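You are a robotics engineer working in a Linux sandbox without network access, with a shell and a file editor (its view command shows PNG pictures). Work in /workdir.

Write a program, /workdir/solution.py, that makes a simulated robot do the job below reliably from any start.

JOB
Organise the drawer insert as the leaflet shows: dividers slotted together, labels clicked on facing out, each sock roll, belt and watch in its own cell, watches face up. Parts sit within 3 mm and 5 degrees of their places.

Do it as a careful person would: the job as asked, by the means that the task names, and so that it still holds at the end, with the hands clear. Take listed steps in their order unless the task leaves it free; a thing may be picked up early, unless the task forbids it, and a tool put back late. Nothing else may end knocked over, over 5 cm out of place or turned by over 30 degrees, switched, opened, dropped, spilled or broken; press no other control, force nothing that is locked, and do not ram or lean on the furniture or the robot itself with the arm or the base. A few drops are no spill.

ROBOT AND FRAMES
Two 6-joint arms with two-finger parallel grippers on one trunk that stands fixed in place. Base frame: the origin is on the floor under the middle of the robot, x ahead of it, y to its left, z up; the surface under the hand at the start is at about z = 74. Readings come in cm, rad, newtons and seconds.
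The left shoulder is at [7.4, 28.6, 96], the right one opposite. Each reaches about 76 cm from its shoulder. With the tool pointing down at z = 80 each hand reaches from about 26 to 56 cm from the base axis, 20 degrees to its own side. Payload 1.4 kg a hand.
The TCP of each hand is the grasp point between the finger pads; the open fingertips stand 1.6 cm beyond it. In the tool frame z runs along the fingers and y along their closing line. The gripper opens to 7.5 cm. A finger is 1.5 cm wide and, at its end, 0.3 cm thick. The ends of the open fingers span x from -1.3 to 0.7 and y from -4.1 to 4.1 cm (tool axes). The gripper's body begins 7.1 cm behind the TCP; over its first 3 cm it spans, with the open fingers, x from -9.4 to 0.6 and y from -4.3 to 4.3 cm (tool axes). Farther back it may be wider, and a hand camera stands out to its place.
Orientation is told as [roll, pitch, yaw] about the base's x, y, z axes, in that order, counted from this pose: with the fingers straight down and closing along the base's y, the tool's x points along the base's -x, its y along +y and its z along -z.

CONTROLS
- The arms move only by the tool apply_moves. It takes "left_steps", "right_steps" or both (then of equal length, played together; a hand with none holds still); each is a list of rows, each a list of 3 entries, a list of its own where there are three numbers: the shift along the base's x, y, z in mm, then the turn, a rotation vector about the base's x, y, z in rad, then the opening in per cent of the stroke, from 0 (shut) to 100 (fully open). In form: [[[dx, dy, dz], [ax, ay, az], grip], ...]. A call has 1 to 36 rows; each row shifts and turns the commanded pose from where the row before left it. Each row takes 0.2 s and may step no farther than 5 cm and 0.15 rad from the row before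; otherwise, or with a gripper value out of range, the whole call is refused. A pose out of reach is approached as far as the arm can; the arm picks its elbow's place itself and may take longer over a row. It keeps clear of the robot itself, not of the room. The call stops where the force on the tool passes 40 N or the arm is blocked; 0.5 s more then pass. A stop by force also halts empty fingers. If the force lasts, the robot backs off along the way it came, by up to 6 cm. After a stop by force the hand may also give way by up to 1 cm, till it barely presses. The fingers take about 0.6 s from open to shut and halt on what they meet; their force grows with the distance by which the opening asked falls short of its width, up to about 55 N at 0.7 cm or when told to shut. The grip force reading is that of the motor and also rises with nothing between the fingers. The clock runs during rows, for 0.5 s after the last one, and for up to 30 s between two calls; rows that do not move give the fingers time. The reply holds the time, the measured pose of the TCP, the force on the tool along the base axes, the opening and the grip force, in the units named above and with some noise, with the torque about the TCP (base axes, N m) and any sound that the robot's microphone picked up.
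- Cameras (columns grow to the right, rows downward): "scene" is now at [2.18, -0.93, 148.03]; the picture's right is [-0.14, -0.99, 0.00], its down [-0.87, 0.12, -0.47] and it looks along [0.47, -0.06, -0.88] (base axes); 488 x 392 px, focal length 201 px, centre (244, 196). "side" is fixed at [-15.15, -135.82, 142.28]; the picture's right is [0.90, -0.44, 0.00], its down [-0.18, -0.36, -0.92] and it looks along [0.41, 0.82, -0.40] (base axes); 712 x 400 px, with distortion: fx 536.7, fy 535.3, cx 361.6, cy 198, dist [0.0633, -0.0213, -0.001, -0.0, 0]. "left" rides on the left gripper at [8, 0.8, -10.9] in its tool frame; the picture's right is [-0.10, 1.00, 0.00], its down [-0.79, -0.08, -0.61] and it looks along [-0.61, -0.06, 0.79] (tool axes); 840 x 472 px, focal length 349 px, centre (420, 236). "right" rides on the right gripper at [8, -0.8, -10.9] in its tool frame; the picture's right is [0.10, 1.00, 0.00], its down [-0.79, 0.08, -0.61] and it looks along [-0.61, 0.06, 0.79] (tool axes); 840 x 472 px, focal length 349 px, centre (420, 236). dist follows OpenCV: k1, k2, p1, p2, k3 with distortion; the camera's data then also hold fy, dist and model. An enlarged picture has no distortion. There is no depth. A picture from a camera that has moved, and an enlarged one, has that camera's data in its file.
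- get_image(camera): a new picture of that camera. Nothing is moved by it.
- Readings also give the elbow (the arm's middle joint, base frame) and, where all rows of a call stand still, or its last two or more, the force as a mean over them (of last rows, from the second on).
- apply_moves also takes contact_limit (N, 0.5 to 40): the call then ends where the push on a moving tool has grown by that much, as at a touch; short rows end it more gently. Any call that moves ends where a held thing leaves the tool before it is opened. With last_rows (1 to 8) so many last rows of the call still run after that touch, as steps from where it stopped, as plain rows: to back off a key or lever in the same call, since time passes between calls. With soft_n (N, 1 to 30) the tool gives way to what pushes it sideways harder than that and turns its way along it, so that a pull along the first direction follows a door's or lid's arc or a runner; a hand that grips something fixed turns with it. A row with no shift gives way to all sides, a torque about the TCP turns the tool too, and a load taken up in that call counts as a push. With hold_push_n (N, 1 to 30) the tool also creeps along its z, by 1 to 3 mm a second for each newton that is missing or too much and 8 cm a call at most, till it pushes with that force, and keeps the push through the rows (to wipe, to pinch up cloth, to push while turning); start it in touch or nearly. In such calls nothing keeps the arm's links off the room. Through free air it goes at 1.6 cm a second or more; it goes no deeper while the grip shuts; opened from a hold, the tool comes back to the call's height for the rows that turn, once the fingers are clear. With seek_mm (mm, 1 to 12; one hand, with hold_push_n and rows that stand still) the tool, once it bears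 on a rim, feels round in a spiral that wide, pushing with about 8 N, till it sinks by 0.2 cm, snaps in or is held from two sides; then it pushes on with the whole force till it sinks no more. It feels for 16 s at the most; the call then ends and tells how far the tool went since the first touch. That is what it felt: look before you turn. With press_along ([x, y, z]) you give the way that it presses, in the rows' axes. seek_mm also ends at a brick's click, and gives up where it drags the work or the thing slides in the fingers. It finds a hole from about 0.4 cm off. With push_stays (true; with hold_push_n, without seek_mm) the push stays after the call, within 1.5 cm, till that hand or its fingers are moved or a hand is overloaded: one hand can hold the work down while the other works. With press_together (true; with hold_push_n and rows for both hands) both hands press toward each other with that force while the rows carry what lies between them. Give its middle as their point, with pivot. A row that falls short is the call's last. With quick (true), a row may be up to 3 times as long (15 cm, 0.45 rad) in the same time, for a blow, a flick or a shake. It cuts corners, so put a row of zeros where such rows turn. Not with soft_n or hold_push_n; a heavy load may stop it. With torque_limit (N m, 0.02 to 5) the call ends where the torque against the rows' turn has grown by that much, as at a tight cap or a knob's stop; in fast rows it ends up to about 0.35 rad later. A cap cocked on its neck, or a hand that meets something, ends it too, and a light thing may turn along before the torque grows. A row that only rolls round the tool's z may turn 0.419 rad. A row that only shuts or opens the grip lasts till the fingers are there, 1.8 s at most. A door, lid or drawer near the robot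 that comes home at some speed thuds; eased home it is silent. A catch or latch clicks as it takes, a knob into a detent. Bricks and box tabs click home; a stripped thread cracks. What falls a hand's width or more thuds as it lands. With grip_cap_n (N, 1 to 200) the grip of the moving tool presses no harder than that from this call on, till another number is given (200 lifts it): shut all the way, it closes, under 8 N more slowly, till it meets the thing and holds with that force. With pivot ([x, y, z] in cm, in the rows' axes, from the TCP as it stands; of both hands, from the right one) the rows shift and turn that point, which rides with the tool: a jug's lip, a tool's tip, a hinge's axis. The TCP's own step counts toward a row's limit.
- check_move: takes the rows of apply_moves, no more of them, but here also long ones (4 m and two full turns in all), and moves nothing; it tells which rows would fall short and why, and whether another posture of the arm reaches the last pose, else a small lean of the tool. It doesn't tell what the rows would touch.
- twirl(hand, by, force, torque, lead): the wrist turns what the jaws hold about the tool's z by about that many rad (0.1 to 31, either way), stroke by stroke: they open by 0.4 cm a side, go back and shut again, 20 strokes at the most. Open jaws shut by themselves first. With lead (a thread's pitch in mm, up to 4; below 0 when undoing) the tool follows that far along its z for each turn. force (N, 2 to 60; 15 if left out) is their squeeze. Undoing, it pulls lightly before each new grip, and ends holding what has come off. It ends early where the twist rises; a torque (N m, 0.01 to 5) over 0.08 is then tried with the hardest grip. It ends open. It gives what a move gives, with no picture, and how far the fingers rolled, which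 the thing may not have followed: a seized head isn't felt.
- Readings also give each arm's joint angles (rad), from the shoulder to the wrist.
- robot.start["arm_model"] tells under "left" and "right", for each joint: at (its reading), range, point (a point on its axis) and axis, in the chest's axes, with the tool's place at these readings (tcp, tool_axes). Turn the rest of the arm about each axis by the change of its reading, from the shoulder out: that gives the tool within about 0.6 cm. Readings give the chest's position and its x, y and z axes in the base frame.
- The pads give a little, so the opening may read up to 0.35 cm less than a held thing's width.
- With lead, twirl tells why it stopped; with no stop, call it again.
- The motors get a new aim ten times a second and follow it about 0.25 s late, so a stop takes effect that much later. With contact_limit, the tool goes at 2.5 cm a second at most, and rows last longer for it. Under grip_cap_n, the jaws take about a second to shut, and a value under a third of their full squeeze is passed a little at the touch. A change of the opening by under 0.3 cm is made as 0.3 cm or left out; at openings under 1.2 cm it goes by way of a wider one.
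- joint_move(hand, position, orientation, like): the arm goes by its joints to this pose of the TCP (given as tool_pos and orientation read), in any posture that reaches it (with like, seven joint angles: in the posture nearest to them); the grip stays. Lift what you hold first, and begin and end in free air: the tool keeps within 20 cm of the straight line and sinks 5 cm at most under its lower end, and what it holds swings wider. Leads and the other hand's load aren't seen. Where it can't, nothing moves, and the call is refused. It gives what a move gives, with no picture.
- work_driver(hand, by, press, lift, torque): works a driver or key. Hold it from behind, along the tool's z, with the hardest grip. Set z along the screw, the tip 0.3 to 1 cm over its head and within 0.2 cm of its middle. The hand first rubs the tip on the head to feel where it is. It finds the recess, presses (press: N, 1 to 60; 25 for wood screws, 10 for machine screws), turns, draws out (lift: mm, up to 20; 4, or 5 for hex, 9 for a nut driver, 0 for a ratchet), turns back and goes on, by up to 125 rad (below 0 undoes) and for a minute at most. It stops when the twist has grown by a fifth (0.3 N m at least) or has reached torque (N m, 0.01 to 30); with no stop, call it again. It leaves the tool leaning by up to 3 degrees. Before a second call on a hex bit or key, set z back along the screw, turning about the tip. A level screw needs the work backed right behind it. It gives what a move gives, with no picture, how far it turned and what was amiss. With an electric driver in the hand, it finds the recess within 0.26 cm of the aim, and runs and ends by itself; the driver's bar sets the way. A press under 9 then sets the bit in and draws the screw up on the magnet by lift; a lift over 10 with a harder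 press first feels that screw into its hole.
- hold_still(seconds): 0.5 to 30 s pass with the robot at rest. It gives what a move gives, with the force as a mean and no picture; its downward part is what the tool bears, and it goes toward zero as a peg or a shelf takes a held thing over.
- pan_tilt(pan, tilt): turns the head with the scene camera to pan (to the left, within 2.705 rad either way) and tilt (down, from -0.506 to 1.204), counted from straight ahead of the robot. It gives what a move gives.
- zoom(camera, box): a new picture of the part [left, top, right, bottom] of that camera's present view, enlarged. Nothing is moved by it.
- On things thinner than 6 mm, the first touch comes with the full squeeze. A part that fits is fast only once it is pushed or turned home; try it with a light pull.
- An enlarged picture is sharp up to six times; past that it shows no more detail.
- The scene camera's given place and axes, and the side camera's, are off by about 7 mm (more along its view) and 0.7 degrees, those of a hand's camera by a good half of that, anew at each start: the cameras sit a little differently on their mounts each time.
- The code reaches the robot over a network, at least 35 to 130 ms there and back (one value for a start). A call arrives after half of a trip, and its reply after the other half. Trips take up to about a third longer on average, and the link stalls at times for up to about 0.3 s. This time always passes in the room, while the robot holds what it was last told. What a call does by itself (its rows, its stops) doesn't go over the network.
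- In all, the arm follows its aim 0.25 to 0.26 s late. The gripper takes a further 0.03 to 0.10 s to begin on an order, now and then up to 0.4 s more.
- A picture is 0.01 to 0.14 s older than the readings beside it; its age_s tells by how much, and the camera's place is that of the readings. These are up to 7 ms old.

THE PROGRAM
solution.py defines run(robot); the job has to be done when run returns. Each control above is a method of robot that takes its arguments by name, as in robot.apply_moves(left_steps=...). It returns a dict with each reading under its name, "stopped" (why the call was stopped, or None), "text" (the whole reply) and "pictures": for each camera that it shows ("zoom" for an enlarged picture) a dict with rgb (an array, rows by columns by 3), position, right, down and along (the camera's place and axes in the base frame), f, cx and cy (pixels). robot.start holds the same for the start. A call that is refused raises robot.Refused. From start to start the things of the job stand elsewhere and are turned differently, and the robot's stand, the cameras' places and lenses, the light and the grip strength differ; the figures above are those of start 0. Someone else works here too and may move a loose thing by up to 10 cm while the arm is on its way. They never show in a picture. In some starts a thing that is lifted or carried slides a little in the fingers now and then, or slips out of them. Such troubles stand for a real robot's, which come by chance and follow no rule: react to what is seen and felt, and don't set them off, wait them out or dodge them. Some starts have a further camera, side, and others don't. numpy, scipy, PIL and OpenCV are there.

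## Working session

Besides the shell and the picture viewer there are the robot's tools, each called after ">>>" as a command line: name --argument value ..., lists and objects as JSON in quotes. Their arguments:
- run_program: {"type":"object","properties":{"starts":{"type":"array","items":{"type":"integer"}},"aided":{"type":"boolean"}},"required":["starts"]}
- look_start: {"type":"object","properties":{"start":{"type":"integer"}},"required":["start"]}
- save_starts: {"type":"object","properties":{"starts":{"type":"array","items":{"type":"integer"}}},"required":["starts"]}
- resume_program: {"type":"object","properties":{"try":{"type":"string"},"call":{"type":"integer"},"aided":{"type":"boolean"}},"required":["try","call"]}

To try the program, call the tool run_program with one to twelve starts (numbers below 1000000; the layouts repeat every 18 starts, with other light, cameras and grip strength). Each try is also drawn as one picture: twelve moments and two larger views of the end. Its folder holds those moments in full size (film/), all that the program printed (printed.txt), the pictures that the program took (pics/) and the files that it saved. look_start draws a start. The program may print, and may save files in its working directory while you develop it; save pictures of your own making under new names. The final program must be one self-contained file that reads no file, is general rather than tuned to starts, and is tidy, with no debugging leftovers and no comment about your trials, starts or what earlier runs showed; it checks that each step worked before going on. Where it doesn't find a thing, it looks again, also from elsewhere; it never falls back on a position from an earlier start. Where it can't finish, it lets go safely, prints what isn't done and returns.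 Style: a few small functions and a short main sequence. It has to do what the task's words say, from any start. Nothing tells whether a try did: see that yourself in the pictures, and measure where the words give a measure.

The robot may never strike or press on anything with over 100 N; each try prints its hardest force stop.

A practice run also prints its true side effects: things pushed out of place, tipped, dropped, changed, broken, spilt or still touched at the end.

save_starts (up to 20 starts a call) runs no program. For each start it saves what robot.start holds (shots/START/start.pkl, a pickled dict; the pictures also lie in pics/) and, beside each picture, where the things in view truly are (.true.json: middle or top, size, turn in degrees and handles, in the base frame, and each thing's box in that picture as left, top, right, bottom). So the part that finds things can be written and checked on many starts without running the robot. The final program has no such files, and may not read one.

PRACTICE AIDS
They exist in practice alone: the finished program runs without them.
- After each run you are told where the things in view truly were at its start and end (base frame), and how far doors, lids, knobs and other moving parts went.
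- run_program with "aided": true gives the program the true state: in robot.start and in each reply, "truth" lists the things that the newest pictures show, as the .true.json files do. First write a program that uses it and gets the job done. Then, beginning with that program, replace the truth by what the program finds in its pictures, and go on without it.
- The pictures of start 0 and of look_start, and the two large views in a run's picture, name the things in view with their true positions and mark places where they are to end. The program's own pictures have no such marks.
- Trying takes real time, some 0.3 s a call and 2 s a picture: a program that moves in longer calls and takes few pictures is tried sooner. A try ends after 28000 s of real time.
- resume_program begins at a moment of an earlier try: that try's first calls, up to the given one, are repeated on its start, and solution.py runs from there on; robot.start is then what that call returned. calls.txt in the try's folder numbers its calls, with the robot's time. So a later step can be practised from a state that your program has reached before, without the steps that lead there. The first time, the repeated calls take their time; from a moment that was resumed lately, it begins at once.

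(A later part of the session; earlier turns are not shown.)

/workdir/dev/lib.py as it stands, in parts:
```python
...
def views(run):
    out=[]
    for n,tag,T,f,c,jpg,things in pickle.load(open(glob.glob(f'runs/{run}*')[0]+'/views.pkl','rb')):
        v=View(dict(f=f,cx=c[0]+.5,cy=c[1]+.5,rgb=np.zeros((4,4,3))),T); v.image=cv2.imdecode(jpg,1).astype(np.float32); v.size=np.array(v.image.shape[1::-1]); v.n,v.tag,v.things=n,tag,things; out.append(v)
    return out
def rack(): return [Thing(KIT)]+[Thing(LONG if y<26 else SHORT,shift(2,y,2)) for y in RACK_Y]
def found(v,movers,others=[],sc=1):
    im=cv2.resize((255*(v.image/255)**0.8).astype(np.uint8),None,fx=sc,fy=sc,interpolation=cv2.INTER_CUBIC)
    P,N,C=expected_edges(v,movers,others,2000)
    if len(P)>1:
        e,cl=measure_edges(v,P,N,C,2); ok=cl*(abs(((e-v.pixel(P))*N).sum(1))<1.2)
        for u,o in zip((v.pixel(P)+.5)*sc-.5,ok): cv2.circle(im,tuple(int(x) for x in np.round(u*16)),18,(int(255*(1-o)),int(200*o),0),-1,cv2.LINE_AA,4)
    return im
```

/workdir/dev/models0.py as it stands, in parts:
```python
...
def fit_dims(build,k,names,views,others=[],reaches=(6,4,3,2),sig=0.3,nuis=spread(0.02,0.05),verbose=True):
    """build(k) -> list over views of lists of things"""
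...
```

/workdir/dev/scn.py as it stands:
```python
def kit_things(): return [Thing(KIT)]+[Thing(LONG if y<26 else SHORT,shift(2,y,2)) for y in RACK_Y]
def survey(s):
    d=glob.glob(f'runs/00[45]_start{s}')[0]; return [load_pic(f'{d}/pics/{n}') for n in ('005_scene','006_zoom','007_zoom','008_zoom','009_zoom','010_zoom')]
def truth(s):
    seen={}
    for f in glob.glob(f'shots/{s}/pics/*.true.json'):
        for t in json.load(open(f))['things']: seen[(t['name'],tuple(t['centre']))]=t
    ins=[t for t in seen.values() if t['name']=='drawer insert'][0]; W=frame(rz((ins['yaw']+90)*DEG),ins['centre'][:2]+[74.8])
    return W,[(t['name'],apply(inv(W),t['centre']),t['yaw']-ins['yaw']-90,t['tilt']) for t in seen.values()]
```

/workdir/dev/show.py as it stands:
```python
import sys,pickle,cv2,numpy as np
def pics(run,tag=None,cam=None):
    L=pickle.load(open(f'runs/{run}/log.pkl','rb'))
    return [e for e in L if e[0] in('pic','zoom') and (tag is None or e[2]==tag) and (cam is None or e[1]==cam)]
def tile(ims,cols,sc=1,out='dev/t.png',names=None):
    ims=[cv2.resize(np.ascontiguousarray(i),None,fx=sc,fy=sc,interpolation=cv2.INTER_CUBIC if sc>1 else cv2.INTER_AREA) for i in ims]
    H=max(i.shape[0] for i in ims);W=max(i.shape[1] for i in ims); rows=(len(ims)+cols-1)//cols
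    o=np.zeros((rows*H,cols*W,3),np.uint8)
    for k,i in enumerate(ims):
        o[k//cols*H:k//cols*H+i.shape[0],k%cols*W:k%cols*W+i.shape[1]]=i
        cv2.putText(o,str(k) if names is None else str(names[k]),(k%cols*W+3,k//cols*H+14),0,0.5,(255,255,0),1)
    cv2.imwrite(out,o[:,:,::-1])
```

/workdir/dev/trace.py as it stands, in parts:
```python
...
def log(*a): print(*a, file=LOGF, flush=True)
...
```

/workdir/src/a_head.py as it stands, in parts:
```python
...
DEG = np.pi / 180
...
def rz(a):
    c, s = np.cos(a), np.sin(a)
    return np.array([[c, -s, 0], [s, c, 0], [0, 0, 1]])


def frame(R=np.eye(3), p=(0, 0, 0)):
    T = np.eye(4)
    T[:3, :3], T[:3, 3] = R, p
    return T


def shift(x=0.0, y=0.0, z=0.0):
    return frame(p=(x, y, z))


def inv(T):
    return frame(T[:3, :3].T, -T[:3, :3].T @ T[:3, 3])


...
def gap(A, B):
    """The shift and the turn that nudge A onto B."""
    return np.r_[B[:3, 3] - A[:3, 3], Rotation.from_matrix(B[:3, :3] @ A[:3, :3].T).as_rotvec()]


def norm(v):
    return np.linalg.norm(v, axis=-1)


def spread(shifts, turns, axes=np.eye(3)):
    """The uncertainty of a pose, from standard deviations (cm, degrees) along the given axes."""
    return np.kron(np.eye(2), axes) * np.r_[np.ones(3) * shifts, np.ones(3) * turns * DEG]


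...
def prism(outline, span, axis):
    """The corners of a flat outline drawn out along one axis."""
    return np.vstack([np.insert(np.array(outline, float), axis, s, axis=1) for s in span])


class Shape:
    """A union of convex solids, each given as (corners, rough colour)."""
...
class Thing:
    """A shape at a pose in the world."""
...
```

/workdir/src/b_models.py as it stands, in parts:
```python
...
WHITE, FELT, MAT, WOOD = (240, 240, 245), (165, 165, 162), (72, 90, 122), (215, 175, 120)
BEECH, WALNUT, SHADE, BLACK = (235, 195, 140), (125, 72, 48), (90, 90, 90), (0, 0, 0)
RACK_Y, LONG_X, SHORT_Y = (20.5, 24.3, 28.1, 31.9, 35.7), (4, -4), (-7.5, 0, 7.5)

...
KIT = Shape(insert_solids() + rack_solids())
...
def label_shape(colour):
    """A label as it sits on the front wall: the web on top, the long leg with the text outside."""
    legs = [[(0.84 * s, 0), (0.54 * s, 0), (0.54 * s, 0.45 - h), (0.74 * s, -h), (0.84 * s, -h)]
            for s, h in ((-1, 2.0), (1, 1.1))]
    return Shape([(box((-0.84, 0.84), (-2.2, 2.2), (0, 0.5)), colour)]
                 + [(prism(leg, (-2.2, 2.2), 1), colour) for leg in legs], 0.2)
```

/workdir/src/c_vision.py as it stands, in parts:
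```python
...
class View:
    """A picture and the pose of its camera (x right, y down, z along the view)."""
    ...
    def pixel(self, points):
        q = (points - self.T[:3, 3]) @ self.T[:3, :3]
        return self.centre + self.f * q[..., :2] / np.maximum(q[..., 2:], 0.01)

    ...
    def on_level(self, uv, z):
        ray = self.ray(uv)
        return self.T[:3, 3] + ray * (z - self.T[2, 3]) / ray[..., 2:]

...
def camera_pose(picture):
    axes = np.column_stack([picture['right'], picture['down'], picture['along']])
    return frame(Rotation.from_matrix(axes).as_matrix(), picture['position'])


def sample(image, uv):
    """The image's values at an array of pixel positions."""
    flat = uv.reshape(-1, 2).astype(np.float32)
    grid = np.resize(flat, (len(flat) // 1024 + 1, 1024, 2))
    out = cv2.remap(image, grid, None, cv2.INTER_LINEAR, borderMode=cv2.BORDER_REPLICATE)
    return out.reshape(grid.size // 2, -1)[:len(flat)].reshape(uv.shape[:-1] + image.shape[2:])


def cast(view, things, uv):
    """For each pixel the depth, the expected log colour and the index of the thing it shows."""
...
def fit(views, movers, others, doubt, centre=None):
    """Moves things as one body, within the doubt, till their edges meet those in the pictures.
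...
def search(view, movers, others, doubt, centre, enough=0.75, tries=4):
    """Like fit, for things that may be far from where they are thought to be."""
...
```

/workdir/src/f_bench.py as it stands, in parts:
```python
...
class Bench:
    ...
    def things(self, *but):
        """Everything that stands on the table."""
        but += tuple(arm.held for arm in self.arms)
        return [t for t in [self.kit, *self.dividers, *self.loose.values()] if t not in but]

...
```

```bash
cd /workdir; cut -c1-110 runs/014_start3/log.txt; python -c "
exec(open('dev/lib.py').read())
V=views('014')
ims=[(255*(v.image/255)**0.75).astype(np.uint8) for v in V if v.tag=='zoom']
tile(ims[:12],3,0.72)
tile([(255*(v.image/255)**0.75).astype(np.uint8) for v in V if v.tag=='leaf'][1:2],1,1,out='dev/t2.png')"
```

```text
look 6 right share 0.92 at [ -8.13 -24.11  13.07] moved [-0.09 -0.03  0.02] [-0.06  0.17 -0.01] t 0.1
look 9 right share 0.85 at [ -7.81 -35.86  13.1 ] moved [ 0.05 -0.02 -0.01] [0.02 0.04 0.03] t 0.1
look 12 right share 0.00 at [ -8.12 -40.03  12.91] moved [0. 0. 0.] [0. 0. 0.] t 0.0
look 15 right share 0.83 at [  2.9  -24.07  13.06] moved [ 0.01  0.   -0.01] [-0.    0.01 -0.02] t 0.1
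look 18 right share 0.46 at [  3.12 -35.89  13.02] moved [-0.04  0.    0.01] [-0.05  0.04 -0.02] t 0.1
look 21 right share 0.00 at [  3.04 -41.88  13.01] moved [0. 0. 0.] [0. 0. 0.] t 0.0
look 24 right share 0.89 at [ 11.82 -24.29  13.1 ] moved [-0.   -0.   -0.01] [ 0.01  0.   -0.02] t 0.1
look 27 right share 1.00 at [ 11.98 -37.83  12.79] moved [ 0.02 -0.01  0.01] [-0.02 -0.02 -0.  ] t 0.1
look 30 right share 0.00 at [ 10.07 -45.77  12.77] moved [0. 0. 0.] [0. 0. 0.] t 0.0
look 33 right share 0.00 at [ -9.91 -46.    13.13] moved [0. 0. 0.] [0. 0. 0.] t 0.0
look 37 right share 0.00 at [  0.05 -30.09  15.92] moved [0. 0. 0.] [0. 0. 0.] t 0.0
look 41 right share 0.00 at [  0.04 -36.05  15.91] moved [0. 0. 0.] [0. 0. 0.] t 0.0
look 44 right share 0.77 at [ 10.01 -26.1   15.9 ] moved [0.09 0.03 0.04] [ 0.06 -0.15 -0.03] t 0.1
```

View /workdir/dev/t.png

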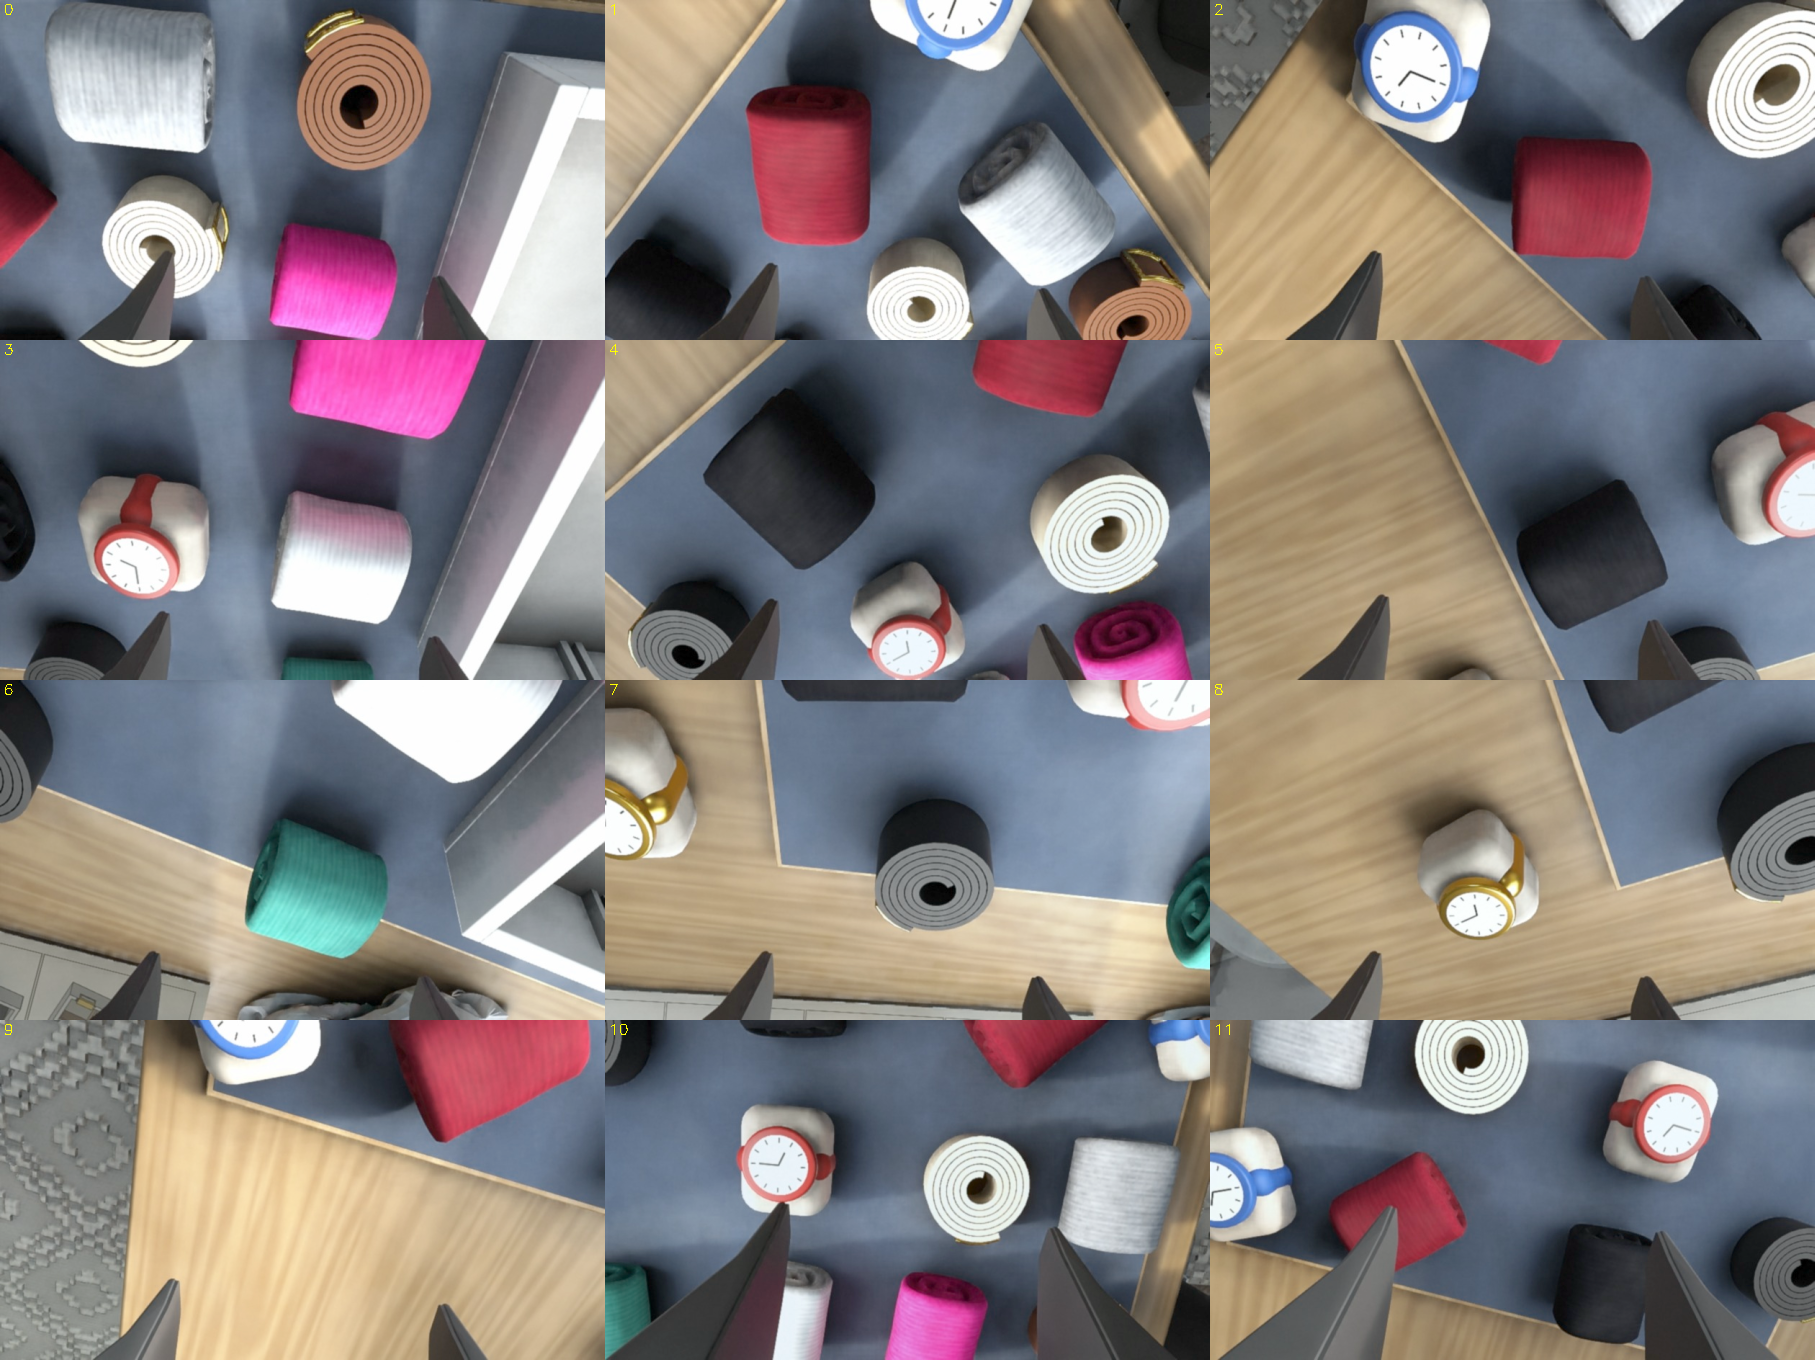

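```bash
cd /workdir; python -c "
exec(open('dev/lib.py').read())
V=views('014')
tile([(255*(v.image[::-1,::-1]/255)**0.75).astype(np.uint8) for v in V if v.tag=='leaf'][:2],2,1,out='dev/t2.png')"
```

```text
(no output)
```

View /workdir/dev/t2.png

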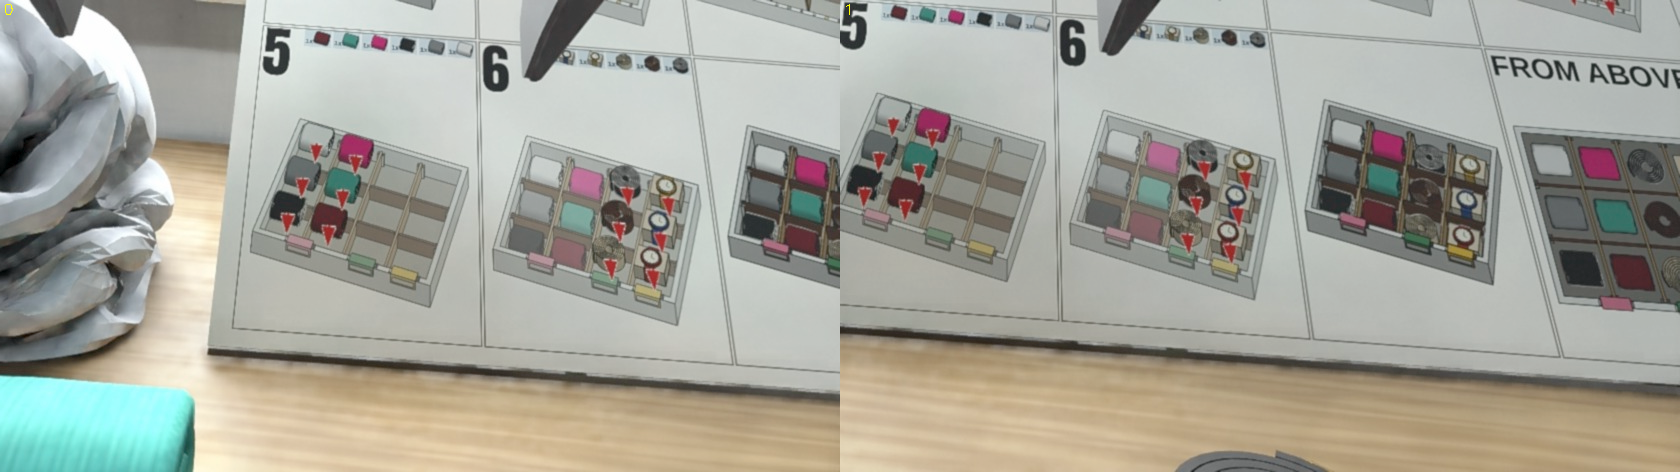

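```bash
cd /workdir; cat > dev/s1.py <<'E'
exec(open('dev/lib.py').read()); exec(open('dev/scn.py').read())
out={}
for s in range(18):
    P=survey(s); view=View(P[0],shift(-42,0,-74.8)@camera_pose(P[0])); kit=rack()
    search(view,kit,[],spread([7,7,.7],[.7,.7,3]),np.zeros(3),0.7,8); X=inv(kit[0].T)@shift(-42,0,-74.8)
    vs=[View(p,X@camera_pose(p)) for p in P[1:4]]; kit=rack(); sh,_=fit(vs,kit,[],spread(.5,.5),np.zeros(3)); X=inv(kit[0].T)@X; out[s]=X
    W,t=truth(s); print(s,round(sh,2),gap(W,inv(X))[:3],round(P[3]['f']/P[0]['f'],1),end=' | ')
pickle.dump(out,open('dev/sceneX.pkl','wb'))
E
python dev/s1.py; cat > dev/s2.py <<'E'
exec(open('dev/lib.py').read()); exec(open('dev/scn.py').read())
XS=pickle.load(open('dev/sceneX.pkl','rb'))
def grid(x0,x1,y0,y1,z,k=5):
    x,y=np.meshgrid(np.arange(x1,x0,-1/k),np.arange(y1,y0,-1/k),indexing='ij'); return np.stack([x,y,x*0+z],-1)
ims=[];rows=[]
for s in range(18):
    P=survey(s); v=View(P[3],XS[s]@camera_pose(P[3])); vi=View(P[1],XS[s]@camera_pose(P[1])); G=grid(-20,26,-58,-12,3.8)
    im=sample(v.image,v.pixel(G)); ims.append(im.astype(np.uint8))
    felt=np.median(sample(vi.image,vi.pixel(grid(-4,8,-8,8,0.8,1))).reshape(-1,3),0)
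    mat=np.median(sample(vi.image,vi.pixel(grid(-10,15,17.5,19,0,1))).reshape(-1,3),0)
    rim=np.median(sample(vi.image,vi.pixel(grid(12.3,12.7,-15,15,6,3))).reshape(-1,3),0)
    tab=np.median(sample(v.image,v.pixel(grid(-10,20,-53,-47,-.8,1))).reshape(-1,3),0)
    W,t=truth(s); print(s,felt.round(),rim.round(),mat.round(),tab.round(),len(t))
tile(ims,6,1.3)
E
python dev/s2.py
```

```text
0 0.85 [-0.23  0.45 -0.28] 3.2 | 1 0.76 [0.02 0.41 0.8 ] 3.2 | 2 0.82 [ 0.77  0.9  -0.43] 3.2 | 3 0.84 [ 0.49 -0.78 -1.08] 3.2 | 4 0.83 [-0.43 -0.37 -1.6 ] 3.2 | 5 0.83 [-0.45 -0.61  0.29] 3.2 | 6 0.84 [ 1.45 -0.53 -2.31] 3.2 | 7 0.77 [ 1.03 -0.35 -0.61] 3.2 | 8 0.84 [ 0.19 -0.24 -1.33] 3.2 | 9 0.8 [0.64 0.43 0.56] 3.2 | 10 0.81 [-0.67  0.03  0.32] 3.2 | 11 0.84 [-0.08 -0.75 -1.07] 3.2 | 12 0.76 [0.95 0.5  0.61] 3.2 | 13 0.83 [ 1.17  1.41 -0.19] 3.2 | 14 0.81 [-0.14  0.17 -1.37] 3.2 | 15 0.81 [0.8  0.1  0.62] 3.2 | 16 0.85 [ 0.84 -0.06  0.84] 3.2 | 17 0.79 [-1.27  0.57  0.05] 3.2 | 0 [160. 155. 142.] [254. 254. 254.] [51. 58. 66.] [163. 129.  82.] 16
1 [134. 128. 121.] [254. 250. 245.] [41. 46. 53.] [147. 114.  75.] 16
2 [134. 128. 117.] [244. 242. 238.] [51. 57. 64.] [109.  84.  54.] 16
3 [155. 153. 150.] [255. 255. 255.] [75. 81. 88.] [150. 122.  84.] 16
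4 [139. 143. 149.] [238. 245. 248.] [59. 68. 84.] [122. 100.  75.] 16
5 [135. 132. 130.] [253. 249. 252.] [158. 161. 168.] [133. 115.  83.] 16
6 [142. 140. 139.] [255. 255. 255.] [52. 59. 70.] [136. 108.  75.] 16
7 [163. 159. 153.] [255. 255. 255.] [54. 62. 72.] [154. 121.  81.] 16
8 [144. 139. 138.] [254. 254. 252.] [61. 65. 78.] [136. 107.  76.] 16
9 [175. 174. 177.] [254. 254. 254.] [112. 120. 134.] [81. 65. 54.] 16
10 [153. 148. 149.] [254. 254. 255.] [61. 68. 85.] [114.  89.  63.] 16
11 [157. 153. 148.] [250. 245. 239.] [83. 88. 96.] [122.  96.  67.] 16
12 [141. 133. 131.] [255. 254. 254.] [45. 47. 56.] [121.  91.  62.] 16
13 [174. 175. 167.] [251. 255. 255.] [173. 182. 189.] [125. 105.  73.] 16
14 [191. 188. 181.] [254. 254. 254.] [ 95. 100. 108.] [148. 118.  81.] 16
15 [216. 210. 206.] [254. 254. 254.] [ 95. 101. 113.] [165. 131.  95.] 16
16 [158. 149. 141.] [254. 248. 243.] [166. 166. 169.] [147. 119.  80.] 16
17 [169. 162. 155.] [255. 255. 254.] [54. 59. 68.] [133. 105.  73.] 16
```

View /workdir/dev/t.png

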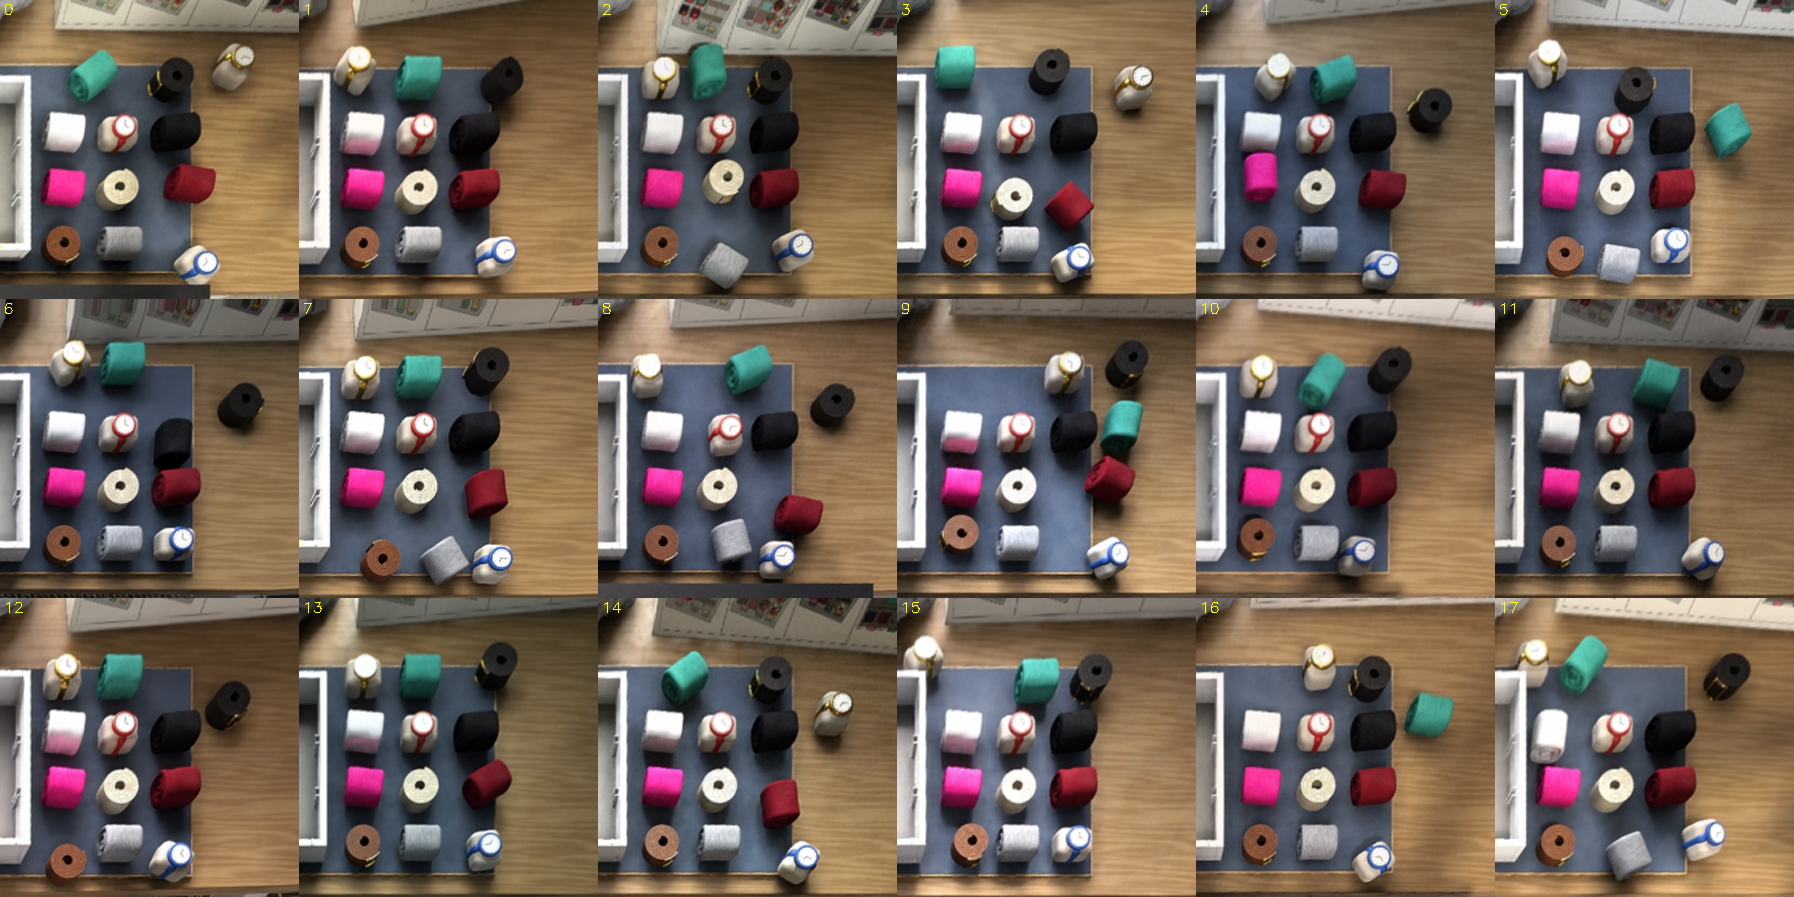

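```bash
cd /workdir; cat >> src/b_models.py <<'E'


def rounded(a, b, power, count=16):
    """The outline of an oval with these half axes, the squarer the higher the power."""
    t = (np.arange(count) + 0.5) * 2 * np.pi / count
    r = (abs(np.cos(t)) ** power + abs(np.sin(t)) ** power) ** (-1 / power)
    return np.c_[a * r * np.cos(t), b * r * np.sin(t)]


def disc(radius, zs):
    return prism(rounded(radius, radius, 2), zs, 2)


def sock_shape(colour):
    """A sock roll on the ground, with its axis along y."""
    return Shape([(prism(rounded(2.45, 2.38, 3.2) + (0, 2.38), (-2.65, 2.65), 1), colour)], 0.5)


def belt_shape(top, side):
    return Shape([(disc(2.68, (0, 2.95)), side), (disc(2.68, (2.95, 3)), top),
                  (disc(0.6, (2.9, 3.01)), np.multiply(side, 0.3))], 0.5)


def watch_shape(colour):
    """A watch on its cushion, with the strap along x."""
    section = rounded(2.1, 1.75, 3.2, 12)
    cushion = np.vstack([prism(section * k + (0, 1.8), (-y, y), 1) for k, y in ((1, 1.9), (0.7, 2.6))])
    return Shape([(cushion, CUSHION), (prism(section * 1.05 + (0, 1.83), (-0.45, 0.45), 1), colour),
                  (disc(1.75, (3.7, 4.38)), colour), (disc(1.4, (4.3, 4.4)), WHITE)], 0.5)


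LABELS = {'pink label': (label_shape((235, 140, 190)), 7.5),
          'green label': (label_shape((95, 180, 125)), -3.75),
          'yellow label': (label_shape((240, 215, 85)), -11.25)}
ITEMS = {'white sock': (sock_shape((245, 240, 243)), (8.1, 11.35)),
         'grey sock': (sock_shape((165, 167, 175)), (0, 11.35)),
         'black sock': (sock_shape((26, 26, 30)), (-8.1, 11.35)),
         'pink sock': (sock_shape((240, 35, 155)), (8.1, 3.75)),
         'teal sock': (sock_shape((55, 165, 145)), (0, 3.75)),
         'red sock': (sock_shape((135, 22, 38)), (-8.1, 3.75)),
         'black belt': (belt_shape((52, 50, 50), (30, 28, 28)), (8.1, -3.75)),
         'brown belt': (belt_shape((140, 82, 58), (110, 62, 42)), (0, -3.75)),
         'cream belt': (belt_shape((232, 222, 195), (215, 200, 170)), (-8.1, -3.75)),
         'gold watch': (watch_shape((190, 155, 55)), (8.1, -11.35)),
         'blue watch': (watch_shape((55, 105, 195)), (0, -11.35)),
         'red watch': (watch_shape((195, 60, 55)), (-8.1, -11.35))}
E
sed -i 's/^RACK_Y, LONG_X/CUSHION = (215, 200, 185)\nRACK_Y, LONG_X/' src/b_models.py
cat > dev/s3.py <<'E'
exec(open('dev/lib.py').read()); exec(open('dev/scn.py').read())
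V=[v for v in views('014') if v.tag=='zoom']
W,t=truth(3); things=[]
names=['white sock','grey sock','black sock','pink sock','teal sock','red sock','black belt','brown belt','cream belt','gold watch']
for n,(k,p,yaw,tilt) in zip(names,t[6:]):
    h={'s':2.38,'b':1.5,'w':2.2}[n.split()[1][0]]; things.append(Thing(ITEMS[n][0],frame(rz((yaw+90)*DEG),p-[0,0,h]),n))
for n,i,uv,yaw in (('red watch',10,(778-605,1163-1020),0),('blue watch',2,(1412-1210,68),-55)):
    p=V[i].on_level(np.array(uv)/0.72,4.4); things.append(Thing(ITEMS[n][0],frame(rz(yaw*DEG),p*[1,1,0]),n))
for th in things:
    T=th.T; sh,_=fit(V,[th],[Thing(KIT)]+[o for o in things if o is not th],spread([.3,.3,.02],[.1,.1,8])); x=gap(T,th.T); print(th.name,round(sh,2),x[:3],round(x[5]/DEG,1))
pickle.dump({t.name:t.T for t in things},open('dev/items3.pkl','wb'))
tile([found(V[i],things,[Thing(KIT)]) for i in (0,2,3,4,8,10)],3,0.75)
E
python dev/s3.py
```

```text
white sock 0.37 [-0.04 -0.06 -0.04] 0.8
grey sock 0.27 [ 0.02 -0.04 -0.11] 0.5
black sock 0.41 [-0.06 -0.03 -0.  ] 0.2
pink sock 0.45 [ 0.01 -0.03  0.01] 0.2
teal sock 0.4 [ 0.03 -0.01 -0.09] 1.6
red sock 0.35 [-0.01 -0.04 -0.07] 0.4
black belt 0.49 [-0.09 -0.1   0.08] -0.2
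brown belt 0.35 [-0.07  0.1   0.03] -3.7
cream belt 0.52 [0.05 0.01 0.14] 1.3
gold watch 0.28 [ 0.08 -0.06  0.03] -1.0
red watch 0.39 [0.04 0.11 0.1 ] 0.4
blue watch 0.21 [ 0.   -0.11  0.12] 3.8
```

View /workdir/dev/t.png

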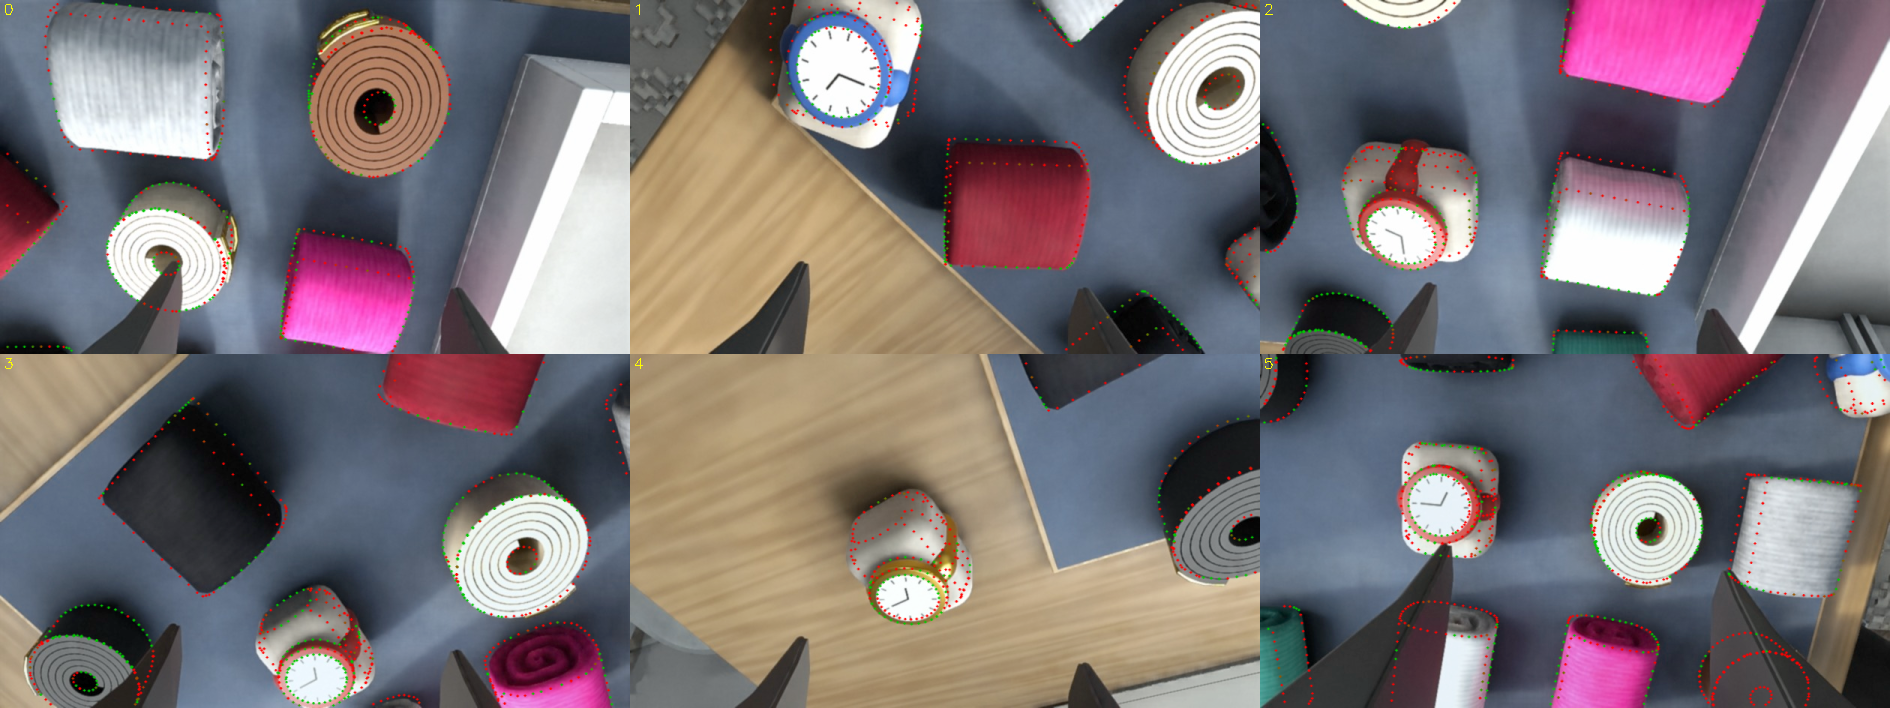

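```bash
cd /workdir; cat > dev/s3.py <<'E'
exec(open('dev/lib.py').read()); exec(open('dev/scn.py').read()); exec(open('dev/models0.py').read())
V=[v for v in views('014') if v.tag=='zoom']; TT=pickle.load(open('dev/items3.pkl','rb'))
TT['blue watch']=TT['blue watch']@frame(rz(-18*DEG))
for n in TT: TT[n][2,3]=-0.8 if n=='gold watch' else 0
def pillow(a,b,pw,y0,y1,k,z,count=16):
    s=rounded(a,b,pw,count); return np.vstack([prism(s*kk+(0,z),(-y,y),1) for kk,y in ((1,y0),(k,y1))])
def shape(n,k):
    S=ITEMS[n][0].solids; k=type('K',(),k)
    if 'sock' in n: return Shape([(pillow(k.a,k.b,k.pw*10,k.y0,k.y1,k.k,k.z),S[0][1])],0.5)
    if 'belt' in n: return Shape([(disc(k.r,(0,k.h-.05)),S[0][1]),(disc(k.r,(k.h-.05,k.h)),S[1][1]),(disc(k.ri,(2.9,k.h+.01)),S[2][1])],0.5)
    return Shape([(pillow(k.a,k.b,k.pw*10,k.y0,k.y1,k.k,k.z,12),CUSHION),(prism(rounded(k.a+.1,k.b+.1,k.pw*10,12)+(0,k.z),(-k.s,k.s),1),S[1][1]),(disc(k.r,(k.h0,k.h-.02)),S[1][1]),(disc(k.ri,(4.2,k.h)),WHITE)],0.5)
K={'sock':dict(a=2.42,b=2.36,pw=.32,y0=2.3,y1=2.62,k=0.85,z=2.38),'belt':dict(r=2.68,h=3.,ri=.6),'watch':dict(a=2.1,b=1.85,pw=.32,y0=1.9,y1=2.6,k=.7,z=1.9,s=.45,r=1.75,h0=3.9,h=4.45,ri=1.4)}
things={n:Thing(shape(n,K[n.split()[1]]),TT[n],n) for n in TT}
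for it in range(3):
  for kind in K:
    ns=[n for n in TT if kind in n]
    for n in ns: things[n].shape=shape(n,K[kind]); fit(V,[things[n]],[Thing(KIT)]+[o for o in things.values() if o is not things[n]],spread([.2,.2,.001],[.01,.01,5]))
    def build(k):
        ts=[Thing(shape(n,k),things[n].T) for n in ns]; return [ts]*len(V)
    K[kind]=fit_dims(build,K[kind],list(K[kind]),V,[Thing(KIT)]+[t for n,t in things.items() if kind not in n],reaches=(5,),sig=0.1,verbose=it==2)
for n in TT: things[n].shape=shape(n,K[n.split()[1]])
pickle.dump({n:t.T for n,t in things.items()},open('dev/items3b.pkl','wb'))
tile([found(V[i],list(things.values()),[Thing(KIT)]) for i in (2,3,8)],3,0.75)
E
python dev/s3.py
```

```text
med 1.18 a=2.41(0.00), b=2.38(0.01), pw=0.31(0.00), y0=2.40(0.00), y1=2.66(0.00), k=0.88(0.00), z=2.46(0.01)
med 1.21 r=2.69(0.00), h=3.01(0.01), ri=0.64(0.00)
med 1.23 a=2.11(0.01), b=2.10(0.01), pw=0.35(0.01), y0=1.98(0.01), y1=2.61(0.00), k=0.66(0.00), z=1.87(0.01), s=0.49(0.01), r=1.78(0.00), h0=3.87(0.01), h=4.50(0.01), ri=1.43(0.00)
```

View /workdir/dev/t.png

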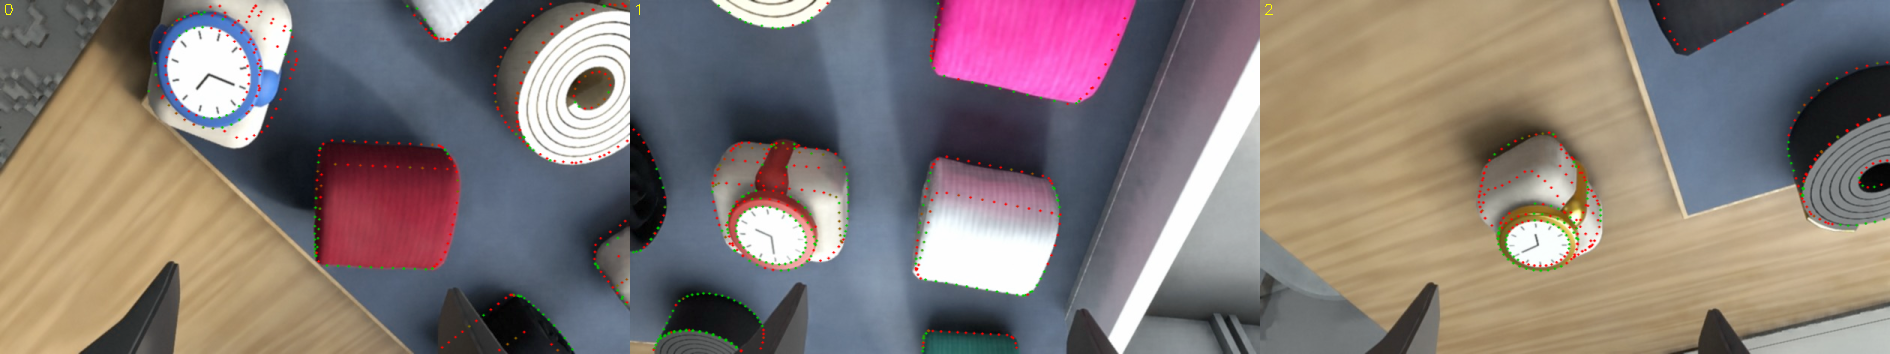

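```bash
cd /workdir; python - <<'E'
s=open('src/b_models.py').read()
a=s.index('def sock_shape'); b=s.index('LABELS =')
s=s[:a]+'''def pillow(section, height, ends):
    """A body along y, made of a section scaled by k at y and at -y for each (k, y) in ends."""
    return np.vstack([prism(section * k + (0, height), (-y, y), 1) for k, y in ends])


def sock_shape(colour):
    """A sock roll on the ground, with its axis along y."""
    return Shape([(pillow(rounded(2.42, 2.38, 3.1), 2.4, ((1, 2.4), (0.88, 2.66))), colour)], 0.5)


def belt_shape(top, side):
    return Shape([(disc(2.69, (0, 2.95)), side), (disc(2.69, (2.95, 3)), top),
                  (disc(0.62, (2.9, 3.01)), np.multiply(side, 0.3))], 0.5)


def watch_shape(colour):
    """A watch on its cushion, with the strap along x."""
    section = rounded(2.12, 1.9, 3.5, 12)
    return Shape([(pillow(section, 1.9, ((1, 2.0), (0.68, 2.6))), CUSHION),
                  (pillow(section, 2.0, ((1.04, 0.48),)), colour),
                  (disc(1.78, (3.85, 4.43)), colour), (disc(1.43, (4.3, 4.45)), WHITE)], 0.5)


'''+s[b:]
open('src/b_models.py','w').write(s)
E
cat > dev/s4.py <<'E'
exec(open('dev/lib.py').read()); exec(open('dev/scn.py').read())
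XS=pickle.load(open('dev/sceneX.pkl','rb'))
names=['white sock','grey sock','black sock','pink sock','teal sock','red sock','black belt','brown belt','cream belt','gold watch']
def true_items(s):
    W,t=truth(s); out=[]
    for n,(k,p,yaw,tilt) in zip(names,t[6:]):
        h={'s':2.38,'b':1.5,'w':2.2}[n.split()[1][0]]; out.append(Thing(ITEMS[n][0],frame(rz((yaw+90)*DEG),p-[0,0,h]),n))
    return out
def feats(c): L=np.log(c+12); return np.stack([L.mean(-1),L[...,0]-L[...,1],L[...,2]-L[...,1]],-1)
def stats(v,things,R):
    uv=np.stack(np.meshgrid(np.arange(0,v.size[0],3.),np.arange(0,v.size[1],3.)),-1).reshape(-1,2)
    d,c,i=cast(v,rack()+things,uv); obs=sample(v.image,uv); e=np.exp(c)-12
    mat=norm(e-MAT)<1; wood=(norm(e-WOOD)<1)
    g=np.median((e/obs)[mat|wood],0); obs=obs*g
    for n,m in (('mat',mat),('wood',wood),('felt',norm(e-FELT)<1),('rim',norm(e-WHITE)<1)):
        if m.sum()>20: R.setdefault(n,[]).append(np.median(obs[m],0))
    for k,t in enumerate(things):
        for j,(_,paint) in enumerate(t.shape.solids):
            sh=e.sum(1)/np.sum(paint); same=(i==6+k)&(norm(e/sh[:,None]-paint)<1)
            for tag,m in (('top',same&(sh>0.9)&(sh<1.01)),('side',same&(sh<0.75)&(sh>0.4))):
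                if m.sum()>8: R.setdefault((t.name,j,tag),[]).append(np.median(obs[m],0))
if __name__=='__main__':
    R={};H={}
    for s in range(18):
        P=survey(s); stats(View(P[3],XS[s]@camera_pose(P[3])),true_items(s),R)
    TT=pickle.load(open('dev/items3.pkl','rb'))
    for v in views('014'):
        if v.tag=='zoom': stats(v,[Thing(ITEMS[n][0],T,n) for n,T in TT.items()],H)
    for k in list(R)+[k for k in H if k not in R]:
        print(k,*[(np.median(D[k],0).round(),feats(np.array(D[k])).std(0)) if k in D else '-' for D in (R,H)])
E
python dev/s4.py | sed 's/array//g; s/dtype=float32//g; s/[ ,]\+/ /g'
```

```text
mat (([ 93. 108. 131.]) ([0.05 0.02 0.02])) (([ 78. 92. 123.]) ([0.06 0.03 0.04]))
wood (([190. 158. 114.]) ([0.03 0.02 0.02])) (([181. 159. 118.]) ([0.19 0.04 0.07]))
felt (([228. 234. 237.]) ([0.06 0.02 0.02])) (([166. 185. 205.]) ([0.59 0.04 0.03]))
rim (([334. 354. 371.]) ([0.09 0.03 0.04])) (([293. 312. 336.]) ([0.1 0.04 0.05]))
('white sock' 0 'top') (([334. 355. 372.]) ([0.08 0.02 0.04])) (([261. 260. 270.]) ([0.68 0.17 0.08]))
('white sock' 0 'side') (([163. 129. 149.]) ([0.22 0.13 0.07])) (([75. 76. 82.]) ([0.22 0.11 0.09]))
('grey sock' 0 'top') (([251. 268. 282.]) ([0.1 0.02 0.02])) (([245. 259. 289.]) ([0.06 0.02 0.02]))
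('grey sock' 0 'side') (([100. 106. 112.]) ([0.2 0.03 0.04])) (([ 85. 95. 112.]) ([0.52 0.03 0.03]))
('black sock' 0 'top') (([42. 44. 48.]) ([0.1 0.02 0.02])) (([36. 39. 46.]) ([0.19 0.04 0.04]))
('black sock' 0 'side') (([ 9. 8. 10.]) ([0.14 0.04 0.03])) (([ 8. 8. 11.]) ([0.22 0.06 0.06]))
('pink sock' 0 'top') (([332. 84. 252.]) ([0.05 0.16 0.1 ])) (([289. 93. 250.]) ([0.05 0.12 0.08]))
('pink sock' 0 'side') (([141. 20. 77.]) ([0.24 0.05 0.07])) (([94. 13. 57.]) ([0.18 0.06 0.07]))
('teal sock' 0 'top') (([103. 245. 231.]) ([0.06 0.03 0.02])) (([112. 230. 225.]) ([0.07 0.08 0.02]))
('teal sock' 0 'side') (([ 40. 106. 101.]) ([0.29 0.08 0.03])) (([27. 75. 74.]) ([0.18 0.07 0.03]))
('red sock' 0 'top') (([174. 46. 63.]) ([0.12 0.03 0.02])) (([178. 47. 67.]) ([0.08 0.08 0.06]))
('red sock' 0 'side') (([58. 11. 18.]) ([0.19 0.08 0.05])) (([88. 21. 34.]) ([0.47 0.13 0.07]))
('black belt' 0 'side') (([20. 19. 17.]) ([0.14 0.06 0.08])) (([13. 15. 18.]) ([0.19 0.03 0.05]))
('black belt' 1 'top') (([53. 53. 52.]) ([0.18 0.01 0.02])) (([102. 108. 115.]) ([0.18 0.04 0.05]))
('brown belt' 0 'side') (([62. 37. 26.]) ([0.18 0.05 0.05])) (([67. 65. 75.]) ([0.42 0.11 0.2 ]))
('brown belt' 1 'top') (([191. 130. 102.]) ([0.12 0.04 0.03])) (([184. 130. 97.]) ([0.31 0.16 0.17]))
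('brown belt' 2 'top') (([24. 10. 6.]) ([0.19 0.06 0.07])) (([23. 9. 5.]) ([0.67 0.22 0.14]))
('cream belt' 0 'side') (([125. 118. 107.]) ([0.21 0.02 0.03])) (([92. 86. 81.]) ([0.26 0.04 0.01]))
('cream belt' 1 'top') (([321. 327. 311.]) ([0.07 0.03 0.03])) (([293. 309. 329.]) ([0.03 0.03 0.02]))
('cream belt' 2 'top') (([88. 77. 59.]) ([0.21 0.02 0.04])) (([77. 65. 45.]) ([0.47 0.06 0.06]))
('gold watch' 0 'top') (([234. 226. 207.]) ([0.1 0.03 0.04])) (([207. 196. 180.]) ([0.01 0.02 0.04]))
('gold watch' 0 'side') (([137. 133. 126.]) ([0.22 0.03 0.04])) (([134. 119. 99.]) ([0.14 0.04 0.05]))
('gold watch' 1 'top') (([305. 310. 250.]) ([0.37 0.06 0.11])) (([166. 133. 56.]) ([0.09 0.01 0.03]))
('gold watch' 1 'side') (([142. 117. 64.]) ([0.21 0.05 0.15])) (([137. 92. 25.]) ([0.1 0.03 0.02]))
('gold watch' 2 'top') (([305. 310. 250.]) ([0.37 0.06 0.11])) (([166. 133. 56.]) ([0.09 0.01 0.03]))
('gold watch' 2 'side') (([142. 117. 64.]) ([0.21 0.05 0.15])) (([137. 92. 25.]) ([0.1 0.03 0.02]))
('gold watch' 3 'top') (([334. 354. 365.]) ([0.11 0.03 0.03])) (([284. 278. 269.]) ([0.12 0.01 0.05]))
('cream belt' 1 'side') - (([143. 146. 139.]) ([0.32 0.04 0.02]))
('brown belt' 1 'side') - (([88. 64. 60.]) ([0.01 0.22 0.21]))
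('blue watch' 0 'top') - (([272. 292. 312.]) ([0.21 0.11 0.12]))
('blue watch' 0 'side') - (([260. 257. 243.]) ([0.22 0.07 0.23]))
('blue watch' 1 'top') - (([ 87. 151. 267.]) ([0.07 0.04 0.06]))
('blue watch' 2 'top') - (([ 87. 151. 267.]) ([0.07 0.04 0.06]))
('blue watch' 3 'top') - (([304. 311. 325.]) ([0.1 0.04 0.03]))
('red watch' 0 'side') - (([135. 133. 132.]) ([0.18 0.02 0.03]))
('blue watch' 1 'side') - (([176. 190. 255.]) ([0.18 0.23 0.24]))
('blue watch' 2 'side') - (([176. 190. 255.]) ([0.18 0.23 0.24]))
('black belt' 1 'side') - (([43. 47. 50.]) ([0.5 0.02 0.03]))
('red watch' 0 'top') - (([203. 198. 194.]) ([0.06 0.02 0.03]))
('red watch' 1 'top') - (([251. 153. 159.]) ([0.12 0.11 0.05]))
('red watch' 1 'side') - (([127. 39. 39.]) ([0.16 0.1 0.03]))
('red watch' 2 'top') - (([251. 153. 159.]) ([0.12 0.11 0.05]))
('red watch' 2 'side') - (([127. 39. 39.]) ([0.16 0.1 0.03]))
('red watch' 3 'top') - (([292. 315. 346.]) ([0.11 0.04 0.04]))
('black belt' 2 'top') - (([3. 3. 3.]) ([0.07 0.03 0.04]))/workdir/dev/s4.py:19: RuntimeWarning: invalid value encountered in divide
  sh=e.sum(1)/np.sum(paint); same=(i==6+k)&(norm(e/sh[:,None]-paint)<1)
/workdir/dev/s4.py:14: RuntimeWarning: divide by zero encountered in divide
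  g=np.median((e/obs)[mat|wood],0); obs=obs*g
/workdir/dev/s4.py:14: RuntimeWarning: invalid value encountered in divide
  g=np.median((e/obs)[mat|wood],0); obs=obs*g
```

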